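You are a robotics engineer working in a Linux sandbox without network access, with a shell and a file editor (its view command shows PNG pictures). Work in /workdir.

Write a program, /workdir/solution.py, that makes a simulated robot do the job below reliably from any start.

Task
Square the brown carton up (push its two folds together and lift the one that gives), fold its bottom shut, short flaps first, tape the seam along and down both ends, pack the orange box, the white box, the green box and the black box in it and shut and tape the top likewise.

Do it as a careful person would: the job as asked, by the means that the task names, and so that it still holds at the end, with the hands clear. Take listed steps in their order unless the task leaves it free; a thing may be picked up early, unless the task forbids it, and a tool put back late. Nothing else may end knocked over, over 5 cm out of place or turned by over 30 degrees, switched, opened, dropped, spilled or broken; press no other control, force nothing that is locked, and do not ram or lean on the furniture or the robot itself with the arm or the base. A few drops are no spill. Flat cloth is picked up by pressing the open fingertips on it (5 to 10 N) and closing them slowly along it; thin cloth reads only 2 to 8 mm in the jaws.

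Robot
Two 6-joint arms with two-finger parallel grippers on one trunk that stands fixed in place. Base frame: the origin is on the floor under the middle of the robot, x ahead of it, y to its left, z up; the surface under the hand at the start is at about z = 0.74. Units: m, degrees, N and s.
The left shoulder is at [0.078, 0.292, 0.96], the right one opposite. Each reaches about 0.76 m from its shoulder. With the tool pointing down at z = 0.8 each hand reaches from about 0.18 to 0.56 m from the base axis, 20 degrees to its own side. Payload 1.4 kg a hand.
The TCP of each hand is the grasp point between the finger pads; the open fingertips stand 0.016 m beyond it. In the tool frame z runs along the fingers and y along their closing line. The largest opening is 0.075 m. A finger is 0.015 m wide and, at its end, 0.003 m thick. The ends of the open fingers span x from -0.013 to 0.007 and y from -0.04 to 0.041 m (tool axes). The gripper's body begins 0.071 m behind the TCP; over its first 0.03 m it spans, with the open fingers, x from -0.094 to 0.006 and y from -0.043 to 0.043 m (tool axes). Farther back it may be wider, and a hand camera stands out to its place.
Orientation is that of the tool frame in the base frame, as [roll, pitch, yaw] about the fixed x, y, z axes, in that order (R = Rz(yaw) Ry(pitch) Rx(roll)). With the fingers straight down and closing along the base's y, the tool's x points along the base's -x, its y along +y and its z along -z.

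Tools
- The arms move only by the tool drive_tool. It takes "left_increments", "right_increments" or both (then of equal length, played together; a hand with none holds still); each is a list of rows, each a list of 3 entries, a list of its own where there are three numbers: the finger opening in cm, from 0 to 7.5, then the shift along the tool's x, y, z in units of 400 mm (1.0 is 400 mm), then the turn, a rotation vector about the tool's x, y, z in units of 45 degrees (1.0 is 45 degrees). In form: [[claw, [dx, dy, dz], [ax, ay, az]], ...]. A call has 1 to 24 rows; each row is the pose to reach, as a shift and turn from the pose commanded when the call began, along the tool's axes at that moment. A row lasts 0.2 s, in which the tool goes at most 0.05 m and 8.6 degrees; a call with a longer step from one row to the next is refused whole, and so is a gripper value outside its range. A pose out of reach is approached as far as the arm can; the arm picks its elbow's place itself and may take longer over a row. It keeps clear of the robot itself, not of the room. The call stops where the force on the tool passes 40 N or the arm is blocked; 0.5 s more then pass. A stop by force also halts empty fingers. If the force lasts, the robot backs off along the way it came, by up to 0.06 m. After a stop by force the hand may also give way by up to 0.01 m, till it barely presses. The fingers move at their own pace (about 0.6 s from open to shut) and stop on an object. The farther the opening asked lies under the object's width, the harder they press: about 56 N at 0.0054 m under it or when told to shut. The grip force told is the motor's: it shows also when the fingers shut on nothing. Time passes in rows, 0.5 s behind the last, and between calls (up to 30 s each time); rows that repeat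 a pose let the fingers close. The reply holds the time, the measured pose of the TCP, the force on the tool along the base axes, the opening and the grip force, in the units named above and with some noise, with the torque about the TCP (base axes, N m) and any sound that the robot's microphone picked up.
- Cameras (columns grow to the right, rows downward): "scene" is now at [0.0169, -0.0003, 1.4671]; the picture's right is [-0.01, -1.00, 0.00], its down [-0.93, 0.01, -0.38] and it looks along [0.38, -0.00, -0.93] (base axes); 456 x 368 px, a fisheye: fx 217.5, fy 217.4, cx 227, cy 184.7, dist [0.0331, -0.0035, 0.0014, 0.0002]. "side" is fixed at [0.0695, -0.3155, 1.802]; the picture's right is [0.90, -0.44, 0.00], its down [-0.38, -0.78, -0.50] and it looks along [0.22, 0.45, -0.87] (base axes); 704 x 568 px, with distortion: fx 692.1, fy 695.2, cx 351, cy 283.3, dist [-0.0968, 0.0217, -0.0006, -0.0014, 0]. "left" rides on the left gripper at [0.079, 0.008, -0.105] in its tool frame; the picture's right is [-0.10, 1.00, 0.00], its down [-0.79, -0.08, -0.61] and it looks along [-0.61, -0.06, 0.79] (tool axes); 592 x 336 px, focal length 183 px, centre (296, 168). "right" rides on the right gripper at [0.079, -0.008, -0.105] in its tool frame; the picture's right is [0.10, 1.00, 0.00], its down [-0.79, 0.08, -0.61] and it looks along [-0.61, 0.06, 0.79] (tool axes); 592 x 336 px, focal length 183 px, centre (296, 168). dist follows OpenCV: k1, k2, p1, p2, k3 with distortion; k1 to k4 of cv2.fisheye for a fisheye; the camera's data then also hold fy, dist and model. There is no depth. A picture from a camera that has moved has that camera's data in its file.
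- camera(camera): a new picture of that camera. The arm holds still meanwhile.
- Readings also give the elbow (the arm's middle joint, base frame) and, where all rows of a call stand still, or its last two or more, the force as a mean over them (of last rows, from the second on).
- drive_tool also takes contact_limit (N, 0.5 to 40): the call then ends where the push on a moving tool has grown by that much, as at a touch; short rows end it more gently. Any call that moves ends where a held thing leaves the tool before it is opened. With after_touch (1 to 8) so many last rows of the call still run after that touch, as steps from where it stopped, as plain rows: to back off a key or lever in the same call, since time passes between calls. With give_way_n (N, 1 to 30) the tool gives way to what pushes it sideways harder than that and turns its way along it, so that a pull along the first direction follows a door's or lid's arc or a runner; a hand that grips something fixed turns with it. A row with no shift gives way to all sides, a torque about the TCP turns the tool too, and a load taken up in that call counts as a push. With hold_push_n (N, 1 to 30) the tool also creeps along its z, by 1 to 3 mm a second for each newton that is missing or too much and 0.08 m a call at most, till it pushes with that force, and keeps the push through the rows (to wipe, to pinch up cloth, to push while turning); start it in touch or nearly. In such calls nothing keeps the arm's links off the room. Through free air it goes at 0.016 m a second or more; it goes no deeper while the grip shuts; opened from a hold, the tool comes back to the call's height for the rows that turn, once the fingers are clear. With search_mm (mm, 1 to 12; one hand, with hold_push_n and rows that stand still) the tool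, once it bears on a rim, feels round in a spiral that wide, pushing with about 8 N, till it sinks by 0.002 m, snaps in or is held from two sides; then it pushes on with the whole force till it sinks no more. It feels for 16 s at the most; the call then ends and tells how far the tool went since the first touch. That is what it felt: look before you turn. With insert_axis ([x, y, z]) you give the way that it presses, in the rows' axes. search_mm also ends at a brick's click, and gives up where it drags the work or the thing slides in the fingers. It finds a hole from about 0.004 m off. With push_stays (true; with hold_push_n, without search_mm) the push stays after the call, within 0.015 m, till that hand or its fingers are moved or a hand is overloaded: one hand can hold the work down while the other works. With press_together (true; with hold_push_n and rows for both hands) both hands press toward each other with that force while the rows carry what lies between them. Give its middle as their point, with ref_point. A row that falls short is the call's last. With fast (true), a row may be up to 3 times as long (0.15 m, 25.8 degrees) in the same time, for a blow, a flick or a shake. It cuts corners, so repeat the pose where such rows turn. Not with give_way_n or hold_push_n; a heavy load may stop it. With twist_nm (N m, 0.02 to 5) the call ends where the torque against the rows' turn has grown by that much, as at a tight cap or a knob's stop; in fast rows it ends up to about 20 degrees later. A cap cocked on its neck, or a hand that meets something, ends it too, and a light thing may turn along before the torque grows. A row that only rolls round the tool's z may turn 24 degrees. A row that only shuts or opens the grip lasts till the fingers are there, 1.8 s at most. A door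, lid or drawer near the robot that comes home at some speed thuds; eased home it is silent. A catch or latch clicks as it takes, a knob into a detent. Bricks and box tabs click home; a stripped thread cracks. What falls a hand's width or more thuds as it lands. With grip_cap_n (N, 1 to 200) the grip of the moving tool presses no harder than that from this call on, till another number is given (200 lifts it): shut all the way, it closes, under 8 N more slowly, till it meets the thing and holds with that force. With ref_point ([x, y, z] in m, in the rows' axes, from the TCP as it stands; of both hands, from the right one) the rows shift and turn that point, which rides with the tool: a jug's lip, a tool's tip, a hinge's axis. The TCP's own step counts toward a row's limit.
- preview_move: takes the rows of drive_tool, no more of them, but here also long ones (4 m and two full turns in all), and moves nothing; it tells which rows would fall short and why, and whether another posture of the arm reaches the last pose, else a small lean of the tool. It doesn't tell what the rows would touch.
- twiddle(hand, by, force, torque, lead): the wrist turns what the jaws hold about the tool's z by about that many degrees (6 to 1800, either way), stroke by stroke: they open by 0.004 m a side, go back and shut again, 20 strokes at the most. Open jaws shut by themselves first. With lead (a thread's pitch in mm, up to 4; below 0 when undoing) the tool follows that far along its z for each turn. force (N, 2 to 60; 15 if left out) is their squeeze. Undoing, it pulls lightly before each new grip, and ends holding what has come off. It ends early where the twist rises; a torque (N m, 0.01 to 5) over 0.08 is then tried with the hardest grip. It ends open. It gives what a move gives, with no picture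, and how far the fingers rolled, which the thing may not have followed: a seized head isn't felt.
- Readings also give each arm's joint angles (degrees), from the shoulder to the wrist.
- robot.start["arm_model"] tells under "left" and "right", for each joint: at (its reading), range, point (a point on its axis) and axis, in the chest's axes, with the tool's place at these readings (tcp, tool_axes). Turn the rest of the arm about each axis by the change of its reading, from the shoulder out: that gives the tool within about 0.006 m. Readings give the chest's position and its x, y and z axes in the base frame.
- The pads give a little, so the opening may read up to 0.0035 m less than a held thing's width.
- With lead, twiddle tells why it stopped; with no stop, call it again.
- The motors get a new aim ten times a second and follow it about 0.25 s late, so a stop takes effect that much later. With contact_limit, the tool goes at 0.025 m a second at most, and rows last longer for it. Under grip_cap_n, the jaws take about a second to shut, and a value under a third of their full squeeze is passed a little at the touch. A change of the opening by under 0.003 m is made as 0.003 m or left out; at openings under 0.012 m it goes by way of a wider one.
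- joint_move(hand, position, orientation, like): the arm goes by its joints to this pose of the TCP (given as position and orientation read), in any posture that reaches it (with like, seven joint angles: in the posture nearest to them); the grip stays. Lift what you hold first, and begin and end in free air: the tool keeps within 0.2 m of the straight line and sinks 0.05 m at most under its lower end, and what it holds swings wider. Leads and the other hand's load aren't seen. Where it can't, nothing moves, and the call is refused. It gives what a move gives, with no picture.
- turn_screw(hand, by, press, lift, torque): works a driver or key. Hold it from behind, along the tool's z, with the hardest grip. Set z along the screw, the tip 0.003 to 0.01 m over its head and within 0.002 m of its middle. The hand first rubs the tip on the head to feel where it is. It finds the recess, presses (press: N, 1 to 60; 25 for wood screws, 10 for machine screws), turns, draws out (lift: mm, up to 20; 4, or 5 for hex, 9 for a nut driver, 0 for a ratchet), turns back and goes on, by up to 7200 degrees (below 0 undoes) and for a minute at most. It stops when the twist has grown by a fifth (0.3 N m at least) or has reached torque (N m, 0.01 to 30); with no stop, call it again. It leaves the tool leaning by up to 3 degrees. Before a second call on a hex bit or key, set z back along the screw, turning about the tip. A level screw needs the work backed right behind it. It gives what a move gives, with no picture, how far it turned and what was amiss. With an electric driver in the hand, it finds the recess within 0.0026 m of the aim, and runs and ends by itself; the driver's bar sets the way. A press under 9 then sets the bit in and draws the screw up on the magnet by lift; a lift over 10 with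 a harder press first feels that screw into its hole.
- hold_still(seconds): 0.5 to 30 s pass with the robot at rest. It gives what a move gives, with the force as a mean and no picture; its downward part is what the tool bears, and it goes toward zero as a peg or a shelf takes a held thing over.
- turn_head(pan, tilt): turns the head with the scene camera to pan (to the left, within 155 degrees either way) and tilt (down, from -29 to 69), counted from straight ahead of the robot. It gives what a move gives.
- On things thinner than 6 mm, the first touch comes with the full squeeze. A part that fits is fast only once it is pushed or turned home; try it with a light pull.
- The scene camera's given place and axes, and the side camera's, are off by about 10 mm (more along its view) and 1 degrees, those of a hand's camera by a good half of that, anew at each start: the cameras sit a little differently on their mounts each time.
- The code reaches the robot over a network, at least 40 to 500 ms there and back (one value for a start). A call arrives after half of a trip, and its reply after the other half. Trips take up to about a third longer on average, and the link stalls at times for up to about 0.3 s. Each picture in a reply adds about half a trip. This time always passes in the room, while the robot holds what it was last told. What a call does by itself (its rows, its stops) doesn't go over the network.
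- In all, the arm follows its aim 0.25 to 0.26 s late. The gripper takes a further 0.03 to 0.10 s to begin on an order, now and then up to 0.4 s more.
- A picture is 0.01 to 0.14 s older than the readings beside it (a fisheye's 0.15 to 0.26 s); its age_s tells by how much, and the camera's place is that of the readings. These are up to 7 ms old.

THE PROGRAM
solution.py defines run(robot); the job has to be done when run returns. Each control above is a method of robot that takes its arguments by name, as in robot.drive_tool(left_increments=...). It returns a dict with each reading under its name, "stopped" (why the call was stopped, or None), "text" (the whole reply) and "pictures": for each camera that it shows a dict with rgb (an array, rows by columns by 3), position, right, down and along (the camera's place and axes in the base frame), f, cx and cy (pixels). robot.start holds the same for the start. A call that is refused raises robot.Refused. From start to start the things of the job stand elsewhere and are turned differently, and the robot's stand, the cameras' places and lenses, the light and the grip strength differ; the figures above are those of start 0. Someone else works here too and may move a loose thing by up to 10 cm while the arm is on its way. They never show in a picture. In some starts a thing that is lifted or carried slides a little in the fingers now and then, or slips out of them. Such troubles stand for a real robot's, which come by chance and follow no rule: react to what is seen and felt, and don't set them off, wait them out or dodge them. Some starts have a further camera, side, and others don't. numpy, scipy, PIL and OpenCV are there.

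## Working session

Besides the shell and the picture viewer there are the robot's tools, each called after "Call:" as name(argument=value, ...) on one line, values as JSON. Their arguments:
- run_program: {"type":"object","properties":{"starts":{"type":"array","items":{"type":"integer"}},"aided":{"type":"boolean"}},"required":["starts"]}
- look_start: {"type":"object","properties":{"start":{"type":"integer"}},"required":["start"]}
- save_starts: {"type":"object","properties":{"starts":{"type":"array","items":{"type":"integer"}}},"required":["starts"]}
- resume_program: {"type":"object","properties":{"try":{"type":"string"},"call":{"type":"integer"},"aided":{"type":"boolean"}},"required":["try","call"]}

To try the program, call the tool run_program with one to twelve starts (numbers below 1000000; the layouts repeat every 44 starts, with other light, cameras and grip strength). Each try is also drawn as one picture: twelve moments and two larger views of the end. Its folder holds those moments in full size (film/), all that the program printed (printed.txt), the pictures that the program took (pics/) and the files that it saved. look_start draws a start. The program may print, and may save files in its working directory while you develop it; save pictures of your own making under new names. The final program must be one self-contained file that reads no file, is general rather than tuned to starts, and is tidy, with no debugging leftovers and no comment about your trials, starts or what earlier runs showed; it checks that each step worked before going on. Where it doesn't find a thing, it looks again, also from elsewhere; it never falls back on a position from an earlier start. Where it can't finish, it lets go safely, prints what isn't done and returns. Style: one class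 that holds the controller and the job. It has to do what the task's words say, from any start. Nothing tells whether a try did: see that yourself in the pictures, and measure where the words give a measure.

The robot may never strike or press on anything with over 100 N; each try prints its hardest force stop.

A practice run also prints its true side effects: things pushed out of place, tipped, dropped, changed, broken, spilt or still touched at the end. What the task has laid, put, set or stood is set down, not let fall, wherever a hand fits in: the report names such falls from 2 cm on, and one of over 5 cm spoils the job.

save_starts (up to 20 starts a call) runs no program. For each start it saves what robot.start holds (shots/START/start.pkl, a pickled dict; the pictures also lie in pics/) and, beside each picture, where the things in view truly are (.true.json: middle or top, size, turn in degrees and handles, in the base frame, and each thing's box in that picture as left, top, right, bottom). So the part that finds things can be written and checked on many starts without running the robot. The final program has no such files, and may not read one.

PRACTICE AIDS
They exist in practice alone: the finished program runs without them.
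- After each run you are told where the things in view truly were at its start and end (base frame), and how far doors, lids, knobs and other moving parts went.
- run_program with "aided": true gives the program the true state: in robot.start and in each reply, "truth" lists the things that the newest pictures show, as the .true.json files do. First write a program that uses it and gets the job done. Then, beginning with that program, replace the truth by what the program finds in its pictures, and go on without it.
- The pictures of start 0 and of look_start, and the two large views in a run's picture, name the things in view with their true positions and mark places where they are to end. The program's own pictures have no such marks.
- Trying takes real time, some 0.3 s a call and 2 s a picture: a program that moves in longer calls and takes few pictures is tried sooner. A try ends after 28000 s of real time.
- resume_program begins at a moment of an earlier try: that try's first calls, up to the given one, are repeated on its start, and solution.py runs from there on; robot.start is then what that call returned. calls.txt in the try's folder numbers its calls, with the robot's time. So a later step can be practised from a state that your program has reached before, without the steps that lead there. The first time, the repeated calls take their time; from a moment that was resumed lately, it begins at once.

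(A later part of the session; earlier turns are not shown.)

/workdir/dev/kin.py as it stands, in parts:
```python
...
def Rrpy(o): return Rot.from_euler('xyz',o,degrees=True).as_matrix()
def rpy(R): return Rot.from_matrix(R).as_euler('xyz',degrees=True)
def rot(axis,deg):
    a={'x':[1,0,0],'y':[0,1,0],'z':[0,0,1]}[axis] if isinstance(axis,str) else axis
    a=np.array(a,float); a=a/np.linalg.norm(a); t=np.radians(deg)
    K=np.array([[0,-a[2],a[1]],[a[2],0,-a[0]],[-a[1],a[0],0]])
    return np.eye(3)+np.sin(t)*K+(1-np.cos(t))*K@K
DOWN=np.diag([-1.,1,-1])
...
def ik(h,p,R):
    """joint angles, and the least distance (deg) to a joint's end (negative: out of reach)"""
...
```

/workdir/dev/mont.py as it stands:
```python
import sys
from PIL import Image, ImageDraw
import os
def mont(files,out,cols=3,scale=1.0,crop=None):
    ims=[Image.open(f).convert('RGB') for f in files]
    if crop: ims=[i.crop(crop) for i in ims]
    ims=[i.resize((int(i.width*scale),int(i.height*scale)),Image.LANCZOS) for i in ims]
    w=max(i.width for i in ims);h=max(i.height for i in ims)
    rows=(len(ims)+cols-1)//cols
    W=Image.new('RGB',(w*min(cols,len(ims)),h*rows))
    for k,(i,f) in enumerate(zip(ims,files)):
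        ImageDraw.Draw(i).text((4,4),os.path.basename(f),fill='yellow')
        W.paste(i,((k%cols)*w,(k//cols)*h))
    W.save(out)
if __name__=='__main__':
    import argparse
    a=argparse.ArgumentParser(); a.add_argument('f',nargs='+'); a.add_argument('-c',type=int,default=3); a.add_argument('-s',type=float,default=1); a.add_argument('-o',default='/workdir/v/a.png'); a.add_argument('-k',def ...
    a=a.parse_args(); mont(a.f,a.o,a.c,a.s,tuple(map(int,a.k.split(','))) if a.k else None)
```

```bash
cd /workdir; cat > dev/base.py <<'E'
HANDS=('left','right')
def unit(v):
    v=np.asarray(v,float); return v/np.linalg.norm(v)
def frame(z,x=None,y=None):
    z=unit(z)
    if x is None: x=np.cross(y,z)
    x=unit(np.asarray(x,float)-z*np.dot(x,z)); return np.column_stack([x,np.cross(z,x),z])
def turn(A,B): return Rot.from_matrix(A.T@B).as_rotvec()
V=lambda *a: np.array(a,float)
UP=V(0,0,1)
class B:
    def __init__(s,robot):
        s.r=robot; s.last=robot.start; s.truth=robot.start.get('truth')
        if 'left_position' not in s.last: s.last=robot.hold_still(seconds=0.5)
        s.cmd={h:s.pose(h) for h in HANDS}
        s.claw={h:min(7.5,s.last[h+'_grip_width']*100) if s.last[h+'_gripper_force']<3 else 0 for h in HANDS}
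        s.verbose=True
    def pose(s,h): return np.array(s.last[h+'_position'],float),Rrpy(s.last[h+'_orientation'])
    def force(s,h): return np.array(s.last.get(h+'_mean force',s.last[h+'_contact_force']),float)
    def note(s,r):
        if 'left_position' in r: s.last=r
        s.truth=r.get('truth',s.truth)
        return r
    def go(s,step=0.04,astep=8,hold=0,tag='',**kw):
        """left=[(p,R[,claw]),...]"""
        ways={h:kw.pop(h) for h in HANDS if h in kw}
        ways={h:[w] if isinstance(w,tuple) else w for h,w in ways.items()}
        n=max(len(w) for w in ways.values())
        rows={h:[] for h in ways}; cur={h:s.cmd[h] for h in ways}
        for i in range(n):
            seg={}
            for h,w in ways.items():
                t=w[min(i,len(w)-1)]
                if len(t)>2 and t[2] is not None: s.claw[h]=t[2]
                seg[h]=(np.array(t[0],float),t[1],turn(cur[h][1],t[1]))
            m=int(max(1,*[max(np.ceil(np.linalg.norm(p-cur[h][0])/step-1e-6),np.ceil(np.degrees(np.linalg.norm(rv))/astep-1e-6)) for h,(p,R,rv) in seg.items()]))
            for h,(p,R,rv) in seg.items():
                p0,R0=cur[h]
                rows[h]+=[(p0+(p-p0)*k/m,R0@Rot.from_rotvec(rv*k/m).as_matrix(),s.claw[h]) for k in range(1,m+1)]
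                cur[h]=(p,R)
        for h in rows:
            rows[h]+=[rows[h][-1]]*hold
            bad=min(((ik(h,p,R)[1],tuple(ik(h,p,R)[0].round())) for p,R,c in rows[h]))
            if bad[0]<0: print('!! unreachable',h,np.array(bad[1]),round(bad[0],1))
        n=len(rows[h])
        for i in range(0,n,24):
            args={}
            for h in rows:
                p0,R0=s.cmd[h]
                args[h+'_increments']=[[float(c),list(R0.T@(a-p0)/0.4),list(turn(R0,b)/(np.pi/4))] for a,b,c in rows[h][i:i+24]]
            r=s.note(s.r.drive_tool(**args,**kw))
            extra={k:v for k,v in r.items() if not k.startswith(('left_','right_','chest','head','left joints allow','right joints allow')) and k not in('text','clock','truth','pictures','stopped')}
            for h in rows:
                s.cmd[h]=rows[h][i:i+24][-1][:2]
                if s.verbose and (i+24>=n or r['stopped']):
                    p,R=s.pose(h)
                    print(f"{r['clock']:.1f}",tag,h[0],p,'err',((p-s.cmd[h][0])*1000).round(1),np.degrees(s.cmd[h][1]@turn(s.cmd[h][1],R)).round(1),'F',s.force(h).round(1),'w',r[h+'_grip_width'],r[h+'_gripper_force'],r['stopped'] or '',extra or '')
                if r['stopped'] or any('short' in k for k in extra) or 'hold_push_n' in kw or 'give_way_n' in kw: s.cmd[h]=s.pose(h)
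            if r['stopped']: break
        return r
    def pic(s,c):
        return s.note(s.r.camera(camera=c))['pictures'][c]
    def T(s,name):
        for t in s.truth or []:
            if t['name']==name: return t
    def carton(s,tag=''):
        out=[]
        for t in s.truth or []:
            n=t['name']
            if n.startswith('brown carton'):
                n=n[13:].replace(' flap','').replace('bottom','B').replace('top','T')
                if 'now' in t: out.append(f"{n}={t['now']:.0f}"+(f"{t['centre']}" if 'wall' in n else ''))
                else: out.append(f"{n}{t.get('centre',t.get('top'))} yaw {t['yaw']} tilt {t.get('tilt')}")
        print('  TRUE',tag,'; '.join(sorted(out)))
E
cat > dev/mk.sh <<'E'
#!/bin/bash
cd /workdir; cat dev/kin.py dev/base.py - > solution.py
E
chmod +x dev/mk.sh; dev/mk.sh <<'E'
def run(robot):
    b=B(robot)
    robot.turn_head(pan=5,tilt=65)
    x=0.355; yl=0.23; yr=-0.09
    RL=frame([0,-0.5,-0.866],x=[0,-1,0]); RR=frame([0,0.64,-0.77],x=[0,1,0])
    tip=lambda p,R:(np.array(p)-R@[-0.003,0,0.016],R)
    print(ik('left',*tip([x,yl+0.02,0.745],RL)),ik('right',*tip([x,yr-0.02,0.745],RR)))
    b.go(left=tip([x,yl+0.025,0.86],RL)+(7.5,),right=tip([x,yr-0.025,0.86],RR)+(7.5,))
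    b.go(left=tip([x,yl+0.025,0.77],RL),right=tip([x,yr-0.025,0.77],RR))
    b.pic('left');b.pic('right')
    b.go(left=tip([x,yl+0.025,0.72],RL),contact_limit=6,step=0.005)
    b.go(right=tip([x,yr-0.025,0.72],RR),contact_limit=6,step=0.005)
    b.pic('side'); b.carton()
    pl=b.cmd['left'][0]; pr=b.cmd['right'][0]
    for k in range(1,9):
        b.go(left=(pl+V(0,-min(0.025,k*0.008),0.001),RL),right=(pr+V(0,k*0.007,0.001),RR),step=0.005,hold=2)
        b.carton()
    b.pic('side');b.pic('left');b.pic('right')
E
```

```text
(no output)
```

Call:
run_program(starts=[33], aided=true)

```text
start 33: the program ran to its end; ended at 24 s after 19 calls; force stops 1, the hardest at 46 N; side effects: ct carton back is still touched; picture: runs/005_start33/film.png
truly, at the start (base frame, m): orange box middle [0.592, -0.124, 0.757], turned -39.0 degrees; brown carton inside top [0.315, 0.135, 0.808], turned -90.0 degrees; white box middle [0.575, 0.003, 0.757], turned -28.0 degrees; green box middle [0.591, 0.084, 0.757], turned 175.0 degrees; black box middle [0.564, 0.167, 0.757], turned 131.0 degrees; brown carton left wall middle [0.355, 0.165, 0.748], turned to 2.0 degrees (shut 90.0, open 0.0); brown carton left bottom flap middle [0.28, 0.165, 0.748], turned to 0.0 degrees (shut 90.0, open 0.0); brown carton left top flap middle [0.43, 0.165, 0.748], turned to 0.0 degrees (shut 90.0, open 0.0); brown carton front bottom flap middle [0.276, 0.135, 0.742], turned to 0.0 degrees (shut 90.0, open 0.0); brown carton front top flap middle [0.434, 0.135, 0.742], turned to 0.0 degrees (shut 90.0, open 0.0); red tape gun middle [0.409, 0.329, 0.769], turned 10.0 degrees; brown carton back bottom flap middle [0.276, 0.005, 0.75], turned to 0.0 degrees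 (shut 90.0, open 0.0); brown carton back wall middle [0.355, 0.005, 0.75], turned to 178.0 degrees (shut 90.0, open 0.0); brown carton back top flap middle [0.434, 0.005, 0.75], turned to 0.0 degrees (shut 90.0, open 0.0); white guide roller middle [0.405, 0.485, 0.762], turned -90.0 degrees; black guide roller middle [0.47, 0.485, 0.762], turned -90.0 degrees
truly, at the end (base frame, m): orange box middle [0.592, -0.124, 0.757], turned -39.0 degrees; brown carton inside top [0.317, 0.169, 0.808], turned -91.0 degrees; white box middle [0.575, 0.003, 0.757], turned -28.0 degrees; green box middle [0.591, 0.084, 0.757], turned 175.0 degrees; black box middle [0.564, 0.167, 0.757], turned 131.0 degrees; brown carton left wall middle [0.358, 0.198, 0.748], turned to 2.0 degrees (shut 90.0, open 0.0); brown carton right wall middle [0.354, 0.008, 0.744], turned to 2.0 degrees (shut 90.0, open 0.0); brown carton left bottom flap middle [0.283, 0.2, 0.748], turned to 0.0 degrees (shut 90.0, open 0.0); brown carton left top flap middle [0.433, 0.197, 0.748], turned to 0.0 degrees (shut 90.0, open 0.0); brown carton front bottom flap middle [0.278, 0.17, 0.742], turned to 0.0 degrees (shut 90.0, open 0.0); brown carton back wall middle [0.354, 0.038, 0.75], turned to 178.0 degrees (shut 90.0, open 0.0); brown carton right top flap middle [0.429, 0.007, 0.744], turned to -0.0 degrees (shut 90.0, open 0.0); brown carton right bottom flap middle [0.279, 0.01, 0.744], turned to -0.0 degrees (shut 90.0, open 0.0); brown carton front top flap middle [0.436, 0.167, 0.742], turned to 0.0 degrees (shut 90.0, open 0.0); brown carton back top flap middle [0.433, 0.037, 0.75], turned to 0.0 degrees (shut 90.0, open 0.0); brown carton back bottom flap middle [0.276, 0.04, 0.75], turned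 to 0.0 degrees (shut 90.0, open 0.0)
truly, parts that move: brown carton left wall turns from 90 (shut) to 0 (open) degrees: 2 at the start, 2 to 2 on the way, 2 at the end; brown carton left bottom flap turns from 90 (shut) to 0 (open) degrees: 0 at the start, 0 to 0 on the way, 0 at the end; brown carton left top flap turns from 90 (shut) to 0 (open) degrees: 0 at the start, 0 to 0 on the way, 0 at the end; brown carton front bottom flap turns from 90 (shut) to 0 (open) degrees: 0 at the start, 0 to 0 on the way, 0 at the end; brown carton front top flap turns from 90 (shut) to 0 (open) degrees: 0 at the start, 0 to 0 on the way, 0 at the end; brown carton back bottom flap turns from 90 (shut) to 0 (open) degrees: 0 at the start, 0 to 0 on the way, 0 at the end; brown carton back wall turns from 90 (shut) to 0 (open) degrees: 178 at the start, 178 to 178 on the way, 178 at the end; brown carton back top flap turns from 90 (shut) to 0 (open) degrees: 0 at the start, 0 to 0 on the way, 0 at the end
k B=0; back T=0; back wall=178[0.354, 0.01, 0.75]; front B=0; inside[0.317, 0.141, 0.808] yaw -91.0 tilt None; left B=0; left T=0; left wall=2[0.357, 0.17, 0.748]; right B=-0; right T=-0; right wall=2[0.353, -0.02, 0.744]
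18.5  l [0.3446 0.2327 0.8001] err [-1.9  0.  -0.5] [-0.2  0.3 -0.3] F [ 0.9  0.4 -1.2] w 0.0749 0.0  {'stops so far': '1, the hardest at 46 N'}
18.5  r [ 0.3501 -0.0905  0.7591] err [ 0.1 -1.2 -1.4] [-0.2 -0.5  0.2] F [-0.3 -1.2  0.2] w 0.0749 0.0  {'stops so far': '1, the hardest at 46 N'}
  TRUE  [0.357, 0.147, 0.742] yaw -91.0 tilt 0; back B=0; back wall=178[0.354, 0.017, 0.75]; front B=0; front T=0; inside[0.317, 0.148, 0.808] yaw -91.0 tilt None; left B=0; left T=0; left wall=2[0.357, 0.177, 0.748]; right B=-0; right T=-0; right wall=2[0.354, -0.013, 0.744]
20.1  l [0.3446 0.2326 0.8001] err [-1.9 -0.1 -0.5] [-0.2  0.2 -0.2] F [ 1.   0.7 -1.1] w 0.0749 0.0  {'stops so far': '1, the hardest at 46 N'}
20.1  r [ 0.3504 -0.0828  0.76  ] err [ 0.4 -0.5 -0.5] [-0.2 -0.6  0.2] F [-0.1 -0.9  0.6] w 0.0749 0.0  {'stops so far': '1, the hardest at 46 N'}
  TRUE  [0.357, 0.155, 0.742] yaw -91.0 tilt 0; back B=0; back wall=178[0.354, 0.025, 0.75]; front B=0; front T=0; inside[0.317, 0.156, 0.808] yaw -91.0 tilt None; left B=0; left T=0; left wall=2[0.357, 0.185, 0.748]; right B=-0; right T=-0; right wall=2[0.354, -0.005, 0.744]
21.6  l [0.3447 0.2326 0.8002] err [-1.8 -0.1 -0.4] [-0.2  0.2 -0.2] F [ 0.9  1.  -1. ] w 0.0749 0.0  {'stops so far': '1, the hardest at 46 N'}
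21.6  r [ 0.3502 -0.0766  0.7599] err [ 0.2 -1.3 -0.6] [-0.2 -0.6  0.2] F [-1.2 -1.   1.6] w 0.0749 0.1  {'stops so far': '1, the hardest at 46 N'}
  TRUE  [0.357, 0.161, 0.742] yaw -91.0 tilt 0; back B=0; back wall=178[0.354, 0.031, 0.75]; front B=0; front T=0; inside[0.317, 0.162, 0.808] yaw -91.0 tilt None; left B=0; left T=0; left wall=2[0.357, 0.191, 0.748]; right B=-0; right T=-0; right wall=2[0.354, 0.001, 0.744]
23.2  l [0.3447 0.2326 0.8002] err [-1.8 -0.1 -0.4] [-0.2  0.2 -0.3] F [ 0.8  0.4 -1.2] w 0.0749 0.0  {'stops so far': '1, the hardest at 46 N'}
23.2  r [ 0.3511 -0.0694  0.7602] err [ 1.1 -1.1 -0.3] [-0.2 -0.7  0.2] F [-1.1 -1.2  1.4] w 0.0749 0.1  {'stops so far': '1, the hardest at 46 N'}
  TRUE  [0.357, 0.168, 0.742] yaw -91.0 tilt 0; back B=0; back wall=178[0.354, 0.038, 0.75]; front B=0; front T=0; inside[0.317, 0.169, 0.808] yaw -91.0 tilt None; left B=0; left T=0; left wall=2[0.358, 0.198, 0.748]; right B=-0; right T=-0; right wall=2[0.354, 0.008, 0.744]
```

```bash
cd /workdir/runs/005_start33; cut -c1-260 printed.txt | head -12; ls pics | grep png; cd pics; python3 /workdir/dev/mont.py 004_left.png 005_right.png 008_side.png 017_side.png -c 2
```

```text
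(array([-14.5667,  37.5974, 123.9729,  26.692 ,  61.0571,  73.2974]), np.float64(44.70255687898127)) (array([  8.092 ,  39.5389, 130.5453,   3.2426,  50.7403, 100.4745]), np.float64(17.525464173077992))
4.8  l [0.3501 0.2612 0.8742] err [-4.9  0.8 -1.2] [ 0.9  0.6 -1.5] F [ 3.   1.2 -1.6] w 0.0749 0.1  
4.8  r [ 0.3491 -0.1252  0.8723] err [-5.9 -2.3 -1.9] [-1.4  0.1  1.4] F [ 0.  -0.4  1.1] w 0.0749 0.0  
6.2  l [0.3469 0.2578 0.7966] err [-8.1 -2.6 11.2] [-0.6  1.8 -0.9] F [-10.2   2.7  30.8] w 0.0739 0.0  
6.2  r [ 0.3489 -0.1251  0.7837] err [-6.1 -2.2 -0.5] [-0.7  1.2  0.4] F [ 0.2 -0.4  1.5] w 0.0749 0.0  
8.2  l [0.3465 0.2577 0.7996] err [-8.5 -2.7 64.2] [-1.3  1.8 -0.8] F [-5.3  1.5 18.1] w 0.0746 0.1 stopped in row 3 (left hand): the force on the tool passed its limit at 46 N (the readings are from after the stop); the commanded pose is now the measured one 
10.4  r [ 0.35   -0.1243  0.7595] err [-5.  -1.4 25.3] [-0.   0.8  0.6] F [-2.5 -1.1  3.3] w 0.0749 0.1 stopped in row 8 (right hand): the force on the tool changed by as much as was asked; the commanded pose now lies on the row's line, as far along as the too
  TRUE  [0.355, 0.135, 0.742] yaw -90.0 tilt 0; back B=0; back wall=178[0.355, 0.005, 0.75]; front B=0; inside[0.315, 0.135, 0.808] yaw -90.0 tilt None; left B=0; left T=0; left wall=2[0.355, 0.165, 0.748]; right B=-0; right T=-0; right wall=2[0.355, -0.025, 0
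12.3  l [0.3453 0.2488 0.801 ] err [-1.2 -0.9  0.4] [-0.5  0.1 -0.2] F [ 1.3  1.2 -1.1] w 0.0749 0.0  {'stops so far': '1, the hardest at 46 N'}
12.3  r [ 0.351  -0.1178  0.7595] err [ 1.  -0.5 -1. ] [ 0.1 -0.5  0.2] F [ 1.3 -0.5 -1.7] w 0.0749 0.1  {'stops so far': '1, the hardest at 46 N'}
  TRUE  [0.355, 0.135, 0.742] yaw -90.0 tilt 0; back B=0; back wall=178[0.355, 0.005, 0.75]; front B=0; inside[0.315, 0.135, 0.808] yaw -90.0 tilt None; left B=0; left T=0; left wall=2[0.355, 0.165, 0.748]; right B=-0; right T=-0; right wall=2[0.355, -0.025, 0
13.8  l [0.3453 0.2413 0.8003] err [-1.2 -0.4 -0.3] [-0.3  0.1 -0.3] F [ 1.5  1.2 -1.1] w 0.0749 0.1  {'stops so far': '1, the hardest at 46 N'}
000_left.png
000_right.png
000_scene.png
000_side.png
005_left.png
006_right.png
009_side.png
020_side.png
021_left.png
023_right.pngTraceback (most recent call last):
  File "/workdir/dev/mont.py", line 18, in <module>
    a=a.parse_args(); mont(a.f,a.o,a.c,a.s,tuple(map(int,a.k.split(','))) if a.k else None)
                      ~~~~^^^^^^^^^^^^^^^^^^^^^^^^^^^^^^^^^^^^^^^^^^^^^^^^^^^^^^^^^^^^^^^^^
  File "/workdir/dev/mont.py", line 5, in mont
    ims=[Image.open(f).convert('RGB') for f in files]
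         ~~~~~~~~~~^^^
    fp = builtins.open(filename, "rb")
FileNotFoundError: [Errno 2] No such file or directory: '004_left.png'
```

View /workdir/v/a.png

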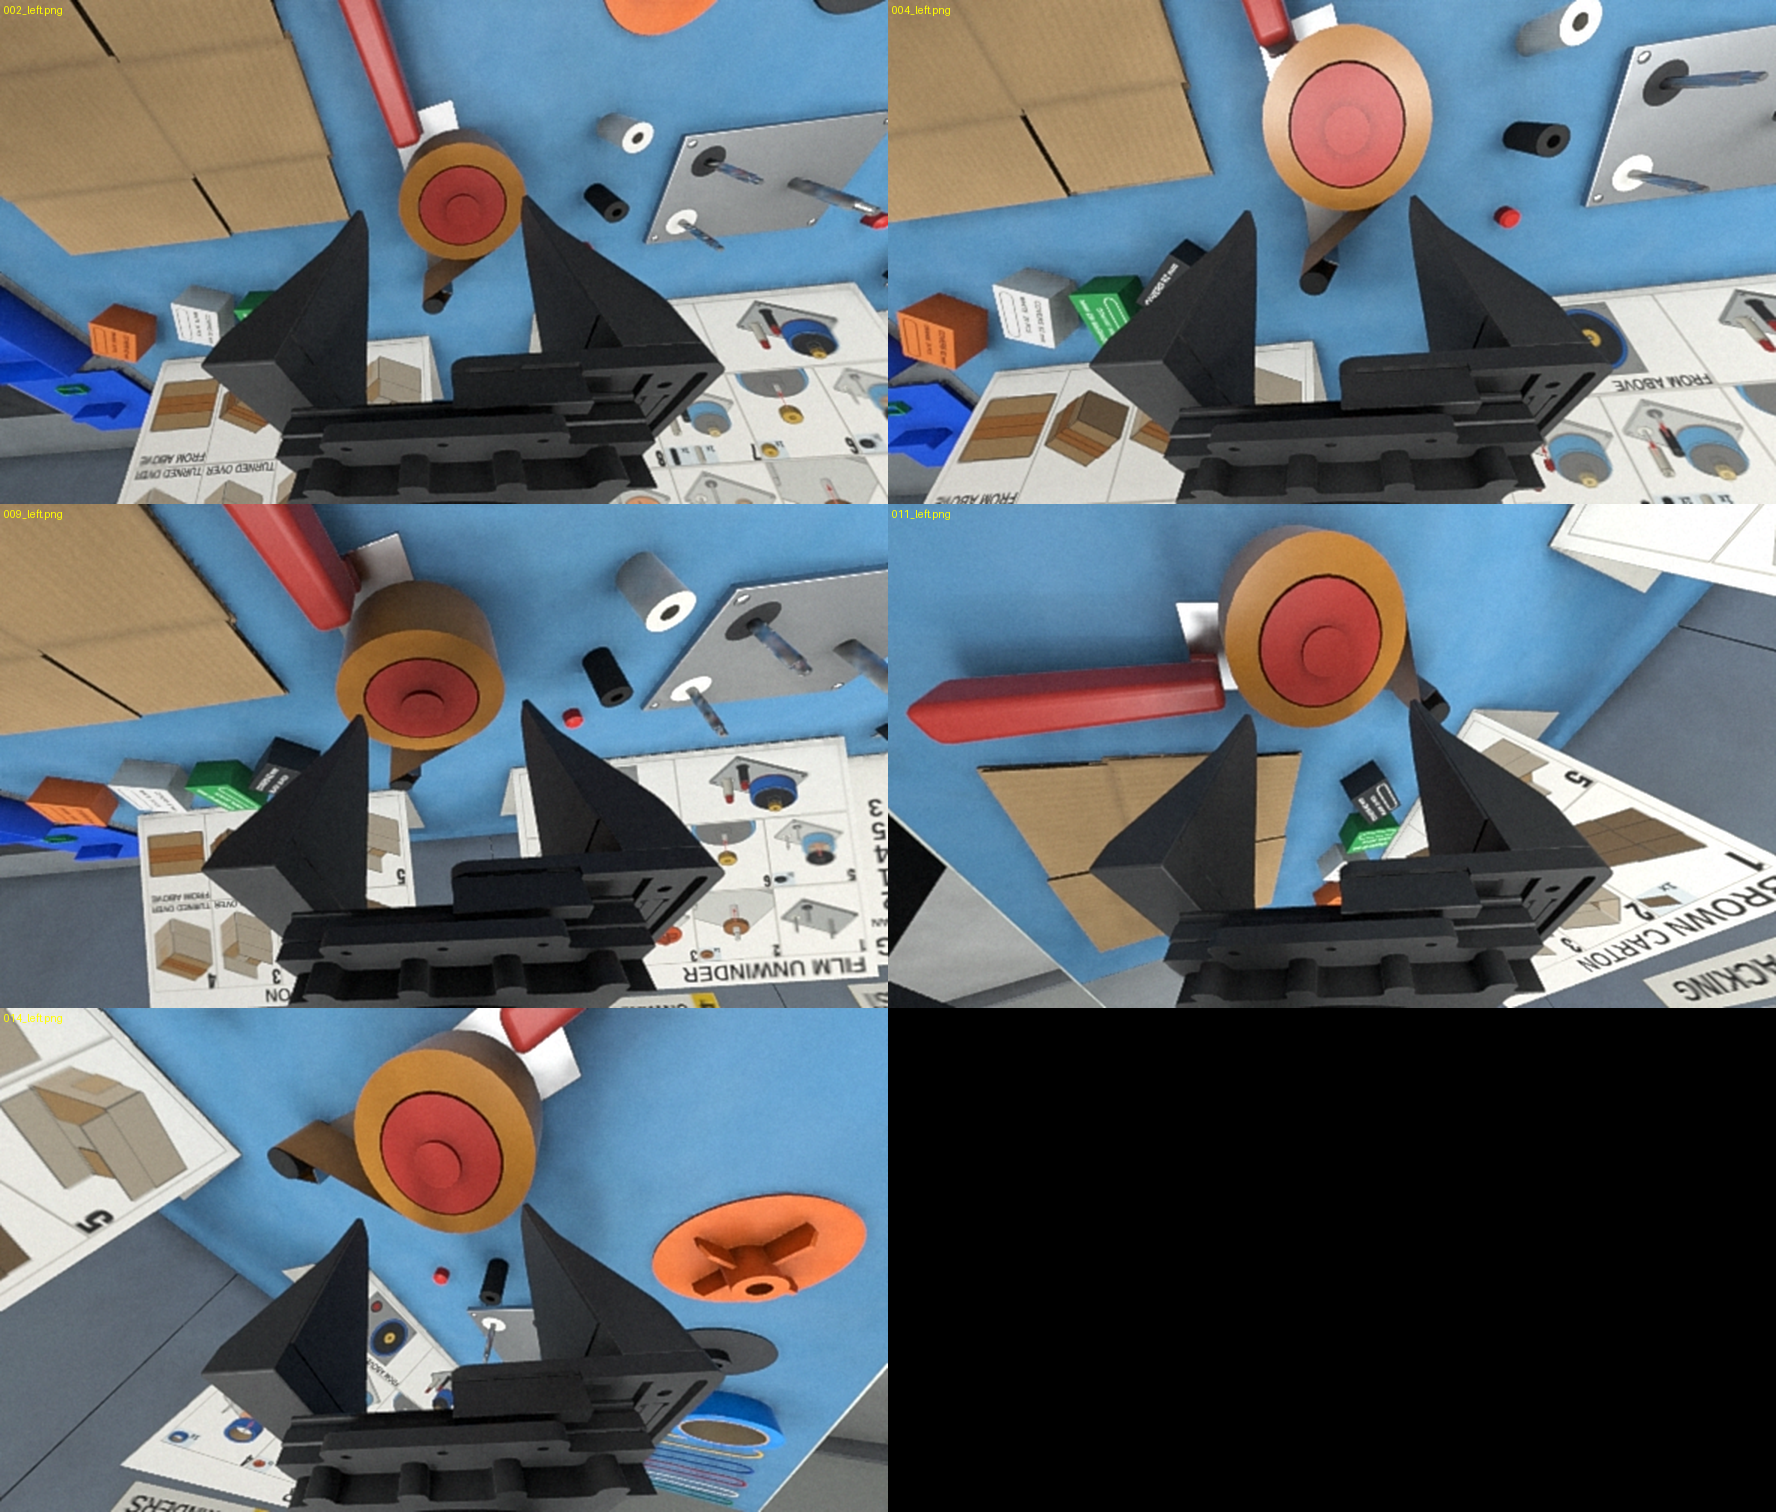

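```bash
cd /workdir/runs/005_start33/pics; python3 /workdir/dev/mont.py 009_side.png -k 100,50,600,500 -s 2
```

```text
(no output)
```

View /workdir/v/a.png

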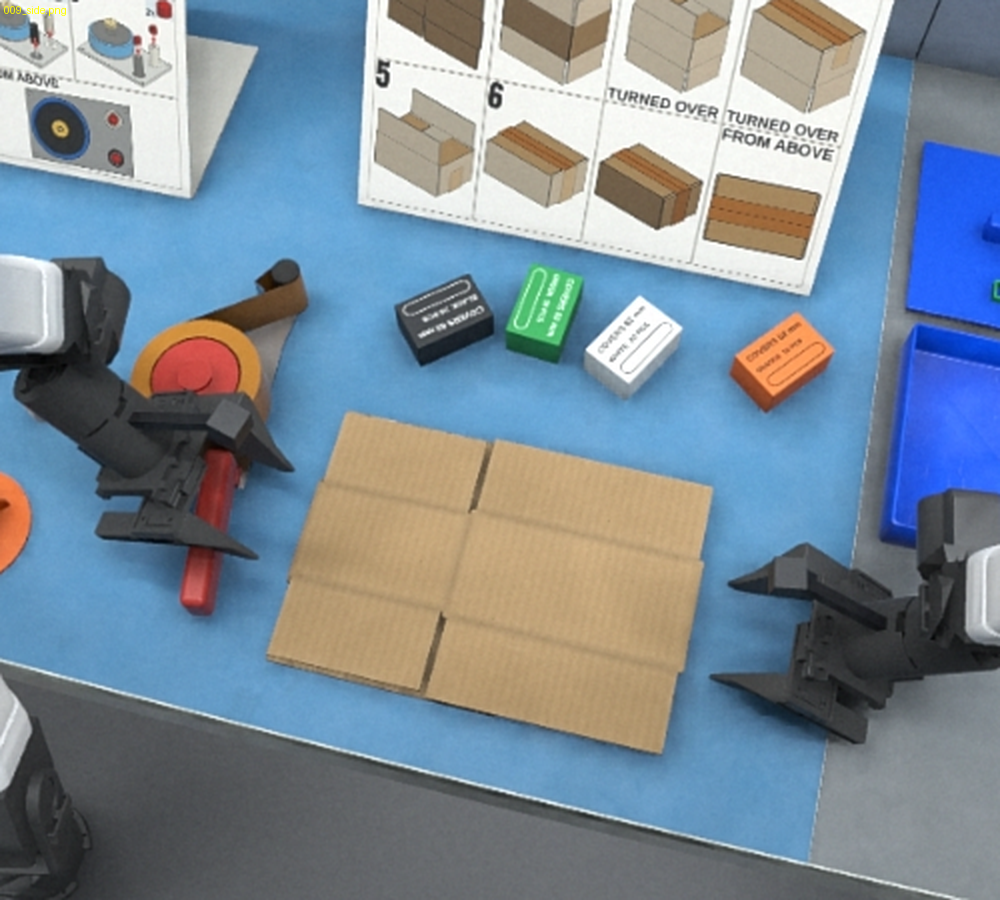

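```bash
cd /workdir; cat shots/33/pics/000_side.json; echo; python3 - <<'E'
import re
s=open('dev/base.py').read()
s=s.replace("HANDS=('left','right')","""HANDS=('left','right')
_LOG=open('log.txt','w')
import builtins
def print(*a): builtins.print(*a,file=_LOG,flush=True)""")
s=s.replace("'pictures','stopped')","'pictures','stopped','stops so far')").replace("r['stopped'] or '',extra","(r['stopped'] or '')[:70],extra")
open('dev/base.py','w').write(s)
E
dev/mk.sh <<'E'
def run(robot):
    b=B(robot)
    cam=robot.start['pictures']['side']; c=np.array(cam['position']); a=np.array(cam['along'])
    print(c,a)
    b.go(right=([0.25,-0.45,0.95],DOWN))
    P=c+a*0.62
    def show(P,Rs):
      for want in Rs:
        best=None
        for ang in range(0,360,10):
          R=rot(a,ang)@want; p=P+R@[0.02,0,0.05]
          q,m=ik('left',p,R)
          if best is None or m>best[0]: best=(m,p,R,q)
        print(best[0],best[3])
        if best[0]<0: continue
        try: b.note(robot.joint_move(hand='left',position=list(best[1]),orientation=list(rpy(best[2]))))
        except robot.Refused as e: print(e); continue
        b.cmd['left']=best[1:3]
        b.pic('side'); print('pose',b.last['left_position'],b.last['left_orientation'])
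    u=unit(np.cross(a,UP)); v=np.cross(a,u)
    show(P,[frame(u,x=a),frame(u,x=-a),frame(u,y=a),frame(u,y=-a),frame(-a,x=u)])
    b.go(left=b.cmd['left']+(0,),hold=3)
    show(P,[frame(u,x=-a)])
    b.go(left=b.cmd['left']+(7.5,),hold=3)
    g=b.T('red tape gun'); print(g)
    yaw=10; d=V(np.cos(np.radians(yaw)),np.sin(np.radians(yaw)),0)
    h=V(0.323,0.296,0.769)
    if g: h=np.array(g['handles'][0])
    h=h+d*0.035
    R=frame(-UP,x=d)
    R=frame(-UP,x=-d)
    b.note(robot.joint_move(hand='left',position=list(h+V(0,0,0.12)),orientation=list(rpy(R)))); b.cmd['left']=(h+V(0,0,0.12),R)
    b.pic('left')
    b.go(left=(h+V(0,0,-0.003),R),step=0.02)
    b.pic('left')
    b.go(left=(h+V(0,0,-0.003),R,0),hold=4)
    b.go(left=(h+V(0,0,0.1),R),step=0.01,hold=3)
    b.pic('left'); b.pic('side'); print(b.T('red tape gun'))
E
```

```text
{"position": [0.0534, -0.0171, 1.6664], "right": [0.2434, -0.9699, 0.0], "down": [-0.888, -0.2228, -0.4022], "along": [0.3901, 0.0979, -0.9156], "f": 597.4, "cx": 351.0, "cy": 283.3, "fy": 600.0, "dist": [-0.0968, 0.0217, -0.0006, -0.0014, 0], "model": "radial", "age_s": 0.025}
```

Call:
run_program(starts=[33], aided=true)

```text
start 33: the program ran to its end; ended at 28 s after 21 calls; force stops 0; side effects: ct gun is still touched; picture: runs/006_start33/film.png
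truly, at the start (base frame, m): orange box middle [0.592, -0.124, 0.757], turned -39.0 degrees; brown carton inside top [0.315, 0.135, 0.808], turned -90.0 degrees; white box middle [0.575, 0.003, 0.757], turned -28.0 degrees; green box middle [0.591, 0.084, 0.757], turned 175.0 degrees; black box middle [0.564, 0.167, 0.757], turned 131.0 degrees; brown carton left wall middle [0.355, 0.165, 0.748], turned to 2.0 degrees (shut 90.0, open 0.0); brown carton left bottom flap middle [0.28, 0.165, 0.748], turned to 0.0 degrees (shut 90.0, open 0.0); brown carton left top flap middle [0.43, 0.165, 0.748], turned to 0.0 degrees (shut 90.0, open 0.0); brown carton front bottom flap middle [0.276, 0.135, 0.742], turned to 0.0 degrees (shut 90.0, open 0.0); brown carton front top flap middle [0.434, 0.135, 0.742], turned to 0.0 degrees (shut 90.0, open 0.0); red tape gun middle [0.409, 0.329, 0.769], turned 10.0 degrees; brown carton back bottom flap middle [0.276, 0.005, 0.75], turned to 0.0 degrees (shut 90.0, open 0.0); brown carton back wall middle [0.355, 0.005, 0.75], turned to 178.0 degrees (shut 90.0, open 0.0); brown carton back top flap middle [0.434, 0.005, 0.75], turned to 0.0 degrees (shut 90.0, open 0.0); white guide roller middle [0.405, 0.485, 0.762], turned -90.0 degrees; black guide roller middle [0.47, 0.485, 0.762], turned -90.0 degrees
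truly, at the end (base frame, m): brown carton middle [0.355, 0.135, 0.742], turned -90.0 degrees; orange box middle [0.592, -0.124, 0.757], turned -39.0 degrees; brown carton inside top [0.315, 0.135, 0.808], turned -90.0 degrees; white box middle [0.575, 0.003, 0.757], turned -28.0 degrees; green box middle [0.591, 0.084, 0.757], turned 175.0 degrees; black box middle [0.564, 0.167, 0.757], turned 131.0 degrees; red tape gun middle [0.412, 0.329, 0.865], turned 9.0 degrees; brown carton left wall middle [0.355, 0.165, 0.748], turned to 2.0 degrees (shut 90.0, open 0.0); brown carton left bottom flap middle [0.28, 0.165, 0.748], turned to 0.0 degrees (shut 90.0, open 0.0); brown carton left top flap middle [0.43, 0.165, 0.748], turned to 0.0 degrees (shut 90.0, open 0.0); white guide roller middle [0.405, 0.485, 0.762], turned -90.0 degrees; brown carton front bottom flap middle [0.276, 0.135, 0.742], turned to 0.0 degrees (shut 90.0, open 0.0); brown carton front top flap middle [0.434, 0.135, 0.742], turned to 0.0 degrees (shut 90.0, open 0.0); black guide roller middle [0.47, 0.485, 0.762], turned -90.0 degrees; roll hub middle [0.29, 0.505, 0.756], turned -90.0 degrees; red end cap middle [0.54, 0.485, 0.747], turned 90.0 degrees
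truly, parts that move: brown carton left wall turns from 90 (shut) to 0 (open) degrees: 2 at the start, 2 to 2 on the way, 2 at the end; brown carton left bottom flap turns from 90 (shut) to 0 (open) degrees: 0 at the start, 0 to 0 on the way, 0 at the end; brown carton left top flap turns from 90 (shut) to 0 (open) degrees: 0 at the start, 0 to 0 on the way, 0 at the end; brown carton front bottom flap turns from 90 (shut) to 0 (open) degrees: 0 at the start, 0 to 0 on the way, 0 at the end; brown carton front top flap turns from 90 (shut) to 0 (open) degrees: 0 at the start, 0 to 0 on the way, 0 at the end; brown carton back bottom flap turns from 90 (shut) to 0 (open) degrees: 0 at the start, 0 to 0 on the way, 0 at the end; brown carton back wall turns from 90 (shut) to 0 (open) degrees: 178 at the start, 178 to 178 on the way, 178 at the end; brown carton back top flap turns from 90 (shut) to 0 (open) degrees: 0 at the start, 0 to 0 on the way, 0 at the end
```

```bash
cd /workdir/runs; cd $(ls -d * | tail -1); pwd; ls . ; cut -c1-300 log.txt; ls pics | grep png | tr '\n' ' '
```

```text
/workdir/runs/006_start33
calls.txt
film
film.png
log.txt
pics
printed.txt
solution.py
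[ 0.0534 -0.0171  1.6664] [ 0.3901  0.0979 -0.9156]
2.7  r [ 0.2468 -0.4481  0.9502] err [-3.2  1.9  0.2] [ 0.   0.4 -1.7] F [-2.1  0.2 -1.7] w 0.0749 0.1  
36.63475285449583 [ 33.5415 -16.5173 137.8123 -24.8727  38.6348 -28.4182]
pose [0.3096, -0.0008, 1.0646] [109.9, 70.0, 25.5]
13.52370712438301 [ 27.5574   8.4033 105.12    51.4755  15.5237  86.944 ]
pose [0.2695, -0.0037, 1.1003] [-124.7, -60.9, -171.3]
33.53344484187042 [ 31.2016 -11.8534 141.4666 -39.6132  45.2897  66.2855]
pose [0.2853, -0.0088, 1.0813] [-92.9, 19.9, -168.2]
6.891643003396467 [  47.9616  -13.5178  154.7226  -59.2201   80.571  -111.1084]
pose [0.3374, 0.0103, 1.1074] [82.6, -19.5, 34.3]
-75.8902044236587 [  40.9634   55.8879   93.8781 -163.8902   70.7523  177.3554]
12.8  l [0.338  0.0122 1.1107] err [ 1.1 -0.5 -2.5] [ 0.1  0.9 -0.1] F [ 1.  -1.  -0.4] w 0.0 45.4  
13.52370712438301 [ 27.5574   8.4033 105.12    51.4755  15.5237  86.944 ]
pose [0.2677, -0.0029, 1.1019] [-127.1, -63.0, -169.1]
17.2  l [ 0.2679 -0.0031  1.1027] err [-0.3 -0.4 -1.4] [ 0.3 -0.8 -0.2] F [-1.5 -0.  -0. ] w 0.0749 0.0  
None
21.2  l [0.3538 0.3008 0.7691] err [-3.7 -1.3  3.1] [-0.3  1.   0.5] F [-2.  -0.5  5.7] w 0.0749 0.1  
23.7  l [0.351  0.3027 0.7682] err [-6.5  0.6  2.2] [0.4 1.4 0.7] F [-3.6  1.8  4.2] w 0.0218 59.1  
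27.3  l [0.3541 0.301  0.8659] err [-3.4 -1.1 -3.1] [-0.2  0.9  0.5] F [ 0.4  0.1 -5.8] w 0.0218 58.5  
{'name': 'red tape gun', 'centre': [0.412, 0.329, 0.865], 'size': [0.307, 0.125, 0.058], 'yaw': 9.0, 'tilt': 1, 'foot_top_z': [0.834, 0.895], 'handles': [[0.323, 0.297, 0.865]]}
000_left.png 000_right.png 000_scene.png 000_side.png 003_side.png 006_side.png 008_side.png 010_side.png 014_side.png 018_left.png 020_left.png 024_left.png 025_side.png 
```

```bash
cd /workdir; cat > dev/cam.py <<'E'
import numpy as np, json, cv2
def load(path):
    c=json.load(open(path.replace('.png','.json'))); c={k:(np.array(v) if isinstance(v,list) else v) for k,v in c.items()}
    c['rgb']=cv2.imread(path)[:,:,::-1].copy(); return c
def project(c,P):
    q=(np.asarray(P,float)-c['position'])@np.array([c['right'],c['down'],c['along']]).T
    x,y,z=q[...,0],q[...,1],q[...,2]
    if c.get('model')=='fisheye':
        r=np.hypot(x,y)+1e-12; t=np.arctan2(r,z); k=c['dist']; td=t*(1+k[0]*t**2+k[1]*t**4+k[2]*t**6+k[3]*t**8); x,y=x*td/r,y*td/r
    else:
        z=np.maximum(z,1e-3); x,y=x/z,y/z
        if 'dist' in c:
            k1,k2,p1,p2,k3=c['dist']; r2=x*x+y*y; s=1+k1*r2+k2*r2**2+k3*r2**3
            x,y=x*s+2*p1*x*y+p2*(r2+2*x*x),y*s+p1*(r2+2*y*y)+2*p2*x*y
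    return np.stack([c['cx']+c['f']*x,c['cy']+c.get('fy',c['f'])*y],-1)
def rectify(c,o,u,v,ru,rv,res):
    U,W=np.meshgrid(np.arange(ru[0],ru[1],res),np.arange(rv[0],rv[1],res))
    px=project(c,np.asarray(o)+U[...,None]*np.asarray(u)+W[...,None]*np.asarray(v)).astype(np.float32)
    return cv2.remap(c['rgb'],px[...,0],px[...,1],cv2.INTER_CUBIC)
def grid(im,ru,rv,res,d=0.02):
    im=im.copy(); ov=im.copy()
    for a in np.arange(np.ceil(ru[0]/d)*d,ru[1],d):
        x=int(round((a-ru[0])/res)); cv2.line(ov,(x,0),(x,im.shape[0]),(255,255,0),1); cv2.putText(im,f'{a*1000:.0f}',(x+1,10),0,0.35,(255,0,0))
    for a in np.arange(np.ceil(rv[0]/d)*d,rv[1],d):
        y=int(round((a-rv[0])/res)); cv2.line(ov,(0,y),(im.shape[1],y),(255,255,0),1); cv2.putText(im,f'{a*1000:.0f}',(0,y-1),0,0.35,(255,0,0))
    return cv2.addWeighted(im,0.75,ov,0.25,0)
def save(p,im): cv2.imwrite(p,np.ascontiguousarray(im[:,:,::-1]))
E
cd dev; python3 - <<'E'
from cam import *; from kin import *
D='../runs/006_start33/pics/'
L=[('003',[0.3096, -0.0008, 1.0646],[109.9, 70.0, 25.5],1),('006',[0.2695, -0.0037, 1.1003],[-124.7, -60.9, -171.3],1),('014',[0.2677, -0.0029, 1.1019],[-127.1, -63.0, -169.1],1),('008',[0.2853, -0.0088, 1.0813],[-92.9, 19.9, -168.2],0),('010',[0.3374, 0.0103, 1.1074],[82.6, -19.5, 34.3],0)]
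ims=[]
for n,p,o,k in L:
    c=load(D+n+'_side.png'); R=Rrpy(o)
    ru,rv=(-0.13,0.13),(-0.22,0.04)
    im=rectify(c,p,R[:,k],R[:,2],ru,rv,0.0005)
    im=(255*(im/255.)**0.6).astype(np.uint8)
    ims.append(grid(im,ru,rv,0.0005))
ims.append(ims[0]*0)
save('../v/a.png',np.vstack([np.hstack(ims[:3]),np.hstack(ims[3:])]))
E
```

```text
(no output)
```

View /workdir/v/a.png

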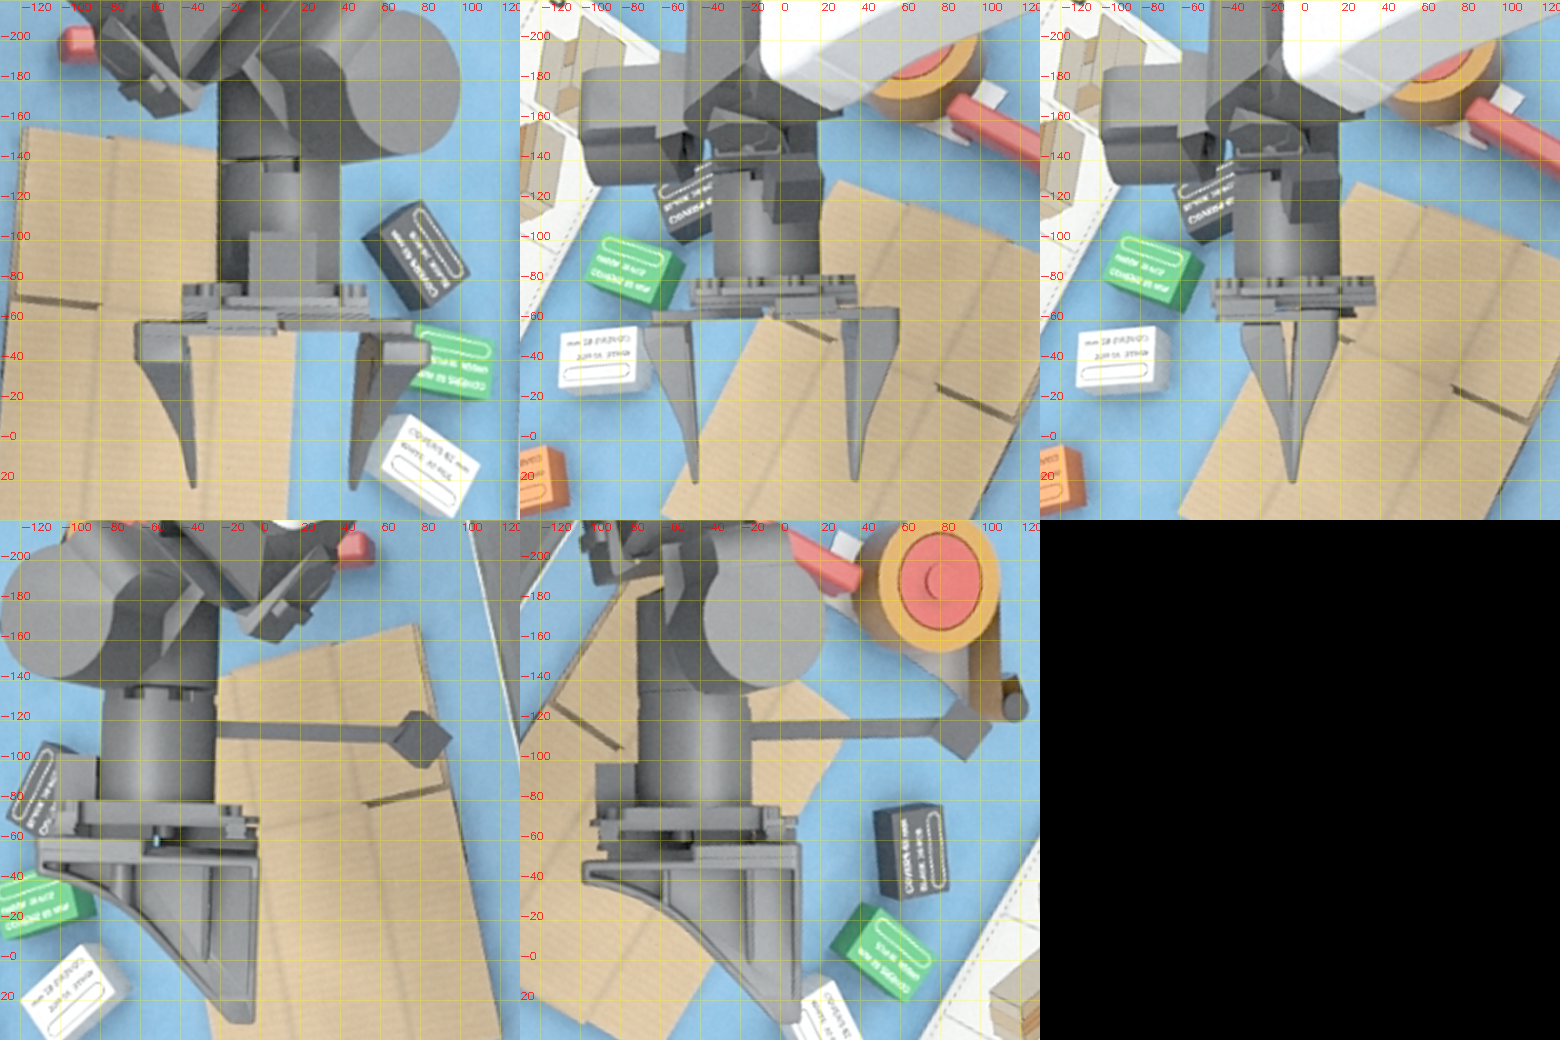

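```bash
cd /workdir; tail -3 runs/006_start33/calls.txt; dev/mk.sh <<'E'
def run(robot):
    b=B(robot)
    b.claw['left']=0
    c=V(0.0534,-0.0171,1.6664); a=V(0.3901,0.0979,-0.9156)
    tipT=V(-0.19,0.02,0)
    b.go(left=([0.34,0.25,0.98],rot('y',-20)@DOWN),step=0.02)
    R=rot('z',-60)@rot('y',-25)@rot('z',0)@DOWN
    R=rot('y',-25)@rot('z',-70)@DOWN
    b.go(left=([0.34,0.22,1.04],R),step=0.02)
    b.pic('side'); print(b.T('red tape gun'))
    R=rot('y',-80)@rot('z',-90)@DOWN
    b.go(left=([0.40,0.22,1.15],R),step=0.02)
    b.pic('side'); print(b.T('red tape gun'))
    R=rot('y',-90)@rot('z',-90)@DOWN
    b.go(left=([0.42,0.22,1.05],R),step=0.02)
    p,R=b.pose('left'); tip=p+R@tipT; print('tip',tip)
    Rc=np.array([[0.10,1,0],[-0.79,0.08,-0.61],[-0.61,0.06,0.79]]).T
    for view in [V(1,0.3,0),V(0.5,1,-0.5),V(0.3,0.6,-1)]:
        view=unit(view); best=None
        for ang in range(0,360,10):
            Cw=rot(view,ang)@frame(view,x=[0.3,0.5,0.7])
            Rt=Cw@frame(Rc[:,2],x=Rc[:,0]).T@rot('y',18)
            pt=tip-view*0.17-Rt@[0.079,-0.008,-0.105]
            q,m=ik('right',pt,Rt)
            if best is None or m>best[0]: best=(m,pt,Rt,q)
        print(best)
        if best[0]<0: continue
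        b.go(right=(best[1]-view*0.05,best[2])); b.go(right=(best[1],best[2]))
        b.pic('right'); print(b.T('red tape gun'))
        b.go(right=(best[1]-view*0.05,best[2]))
E
```

```text
19 27.3 s drive_tool
20 27.5 s camera
21 27.9 s camera
```

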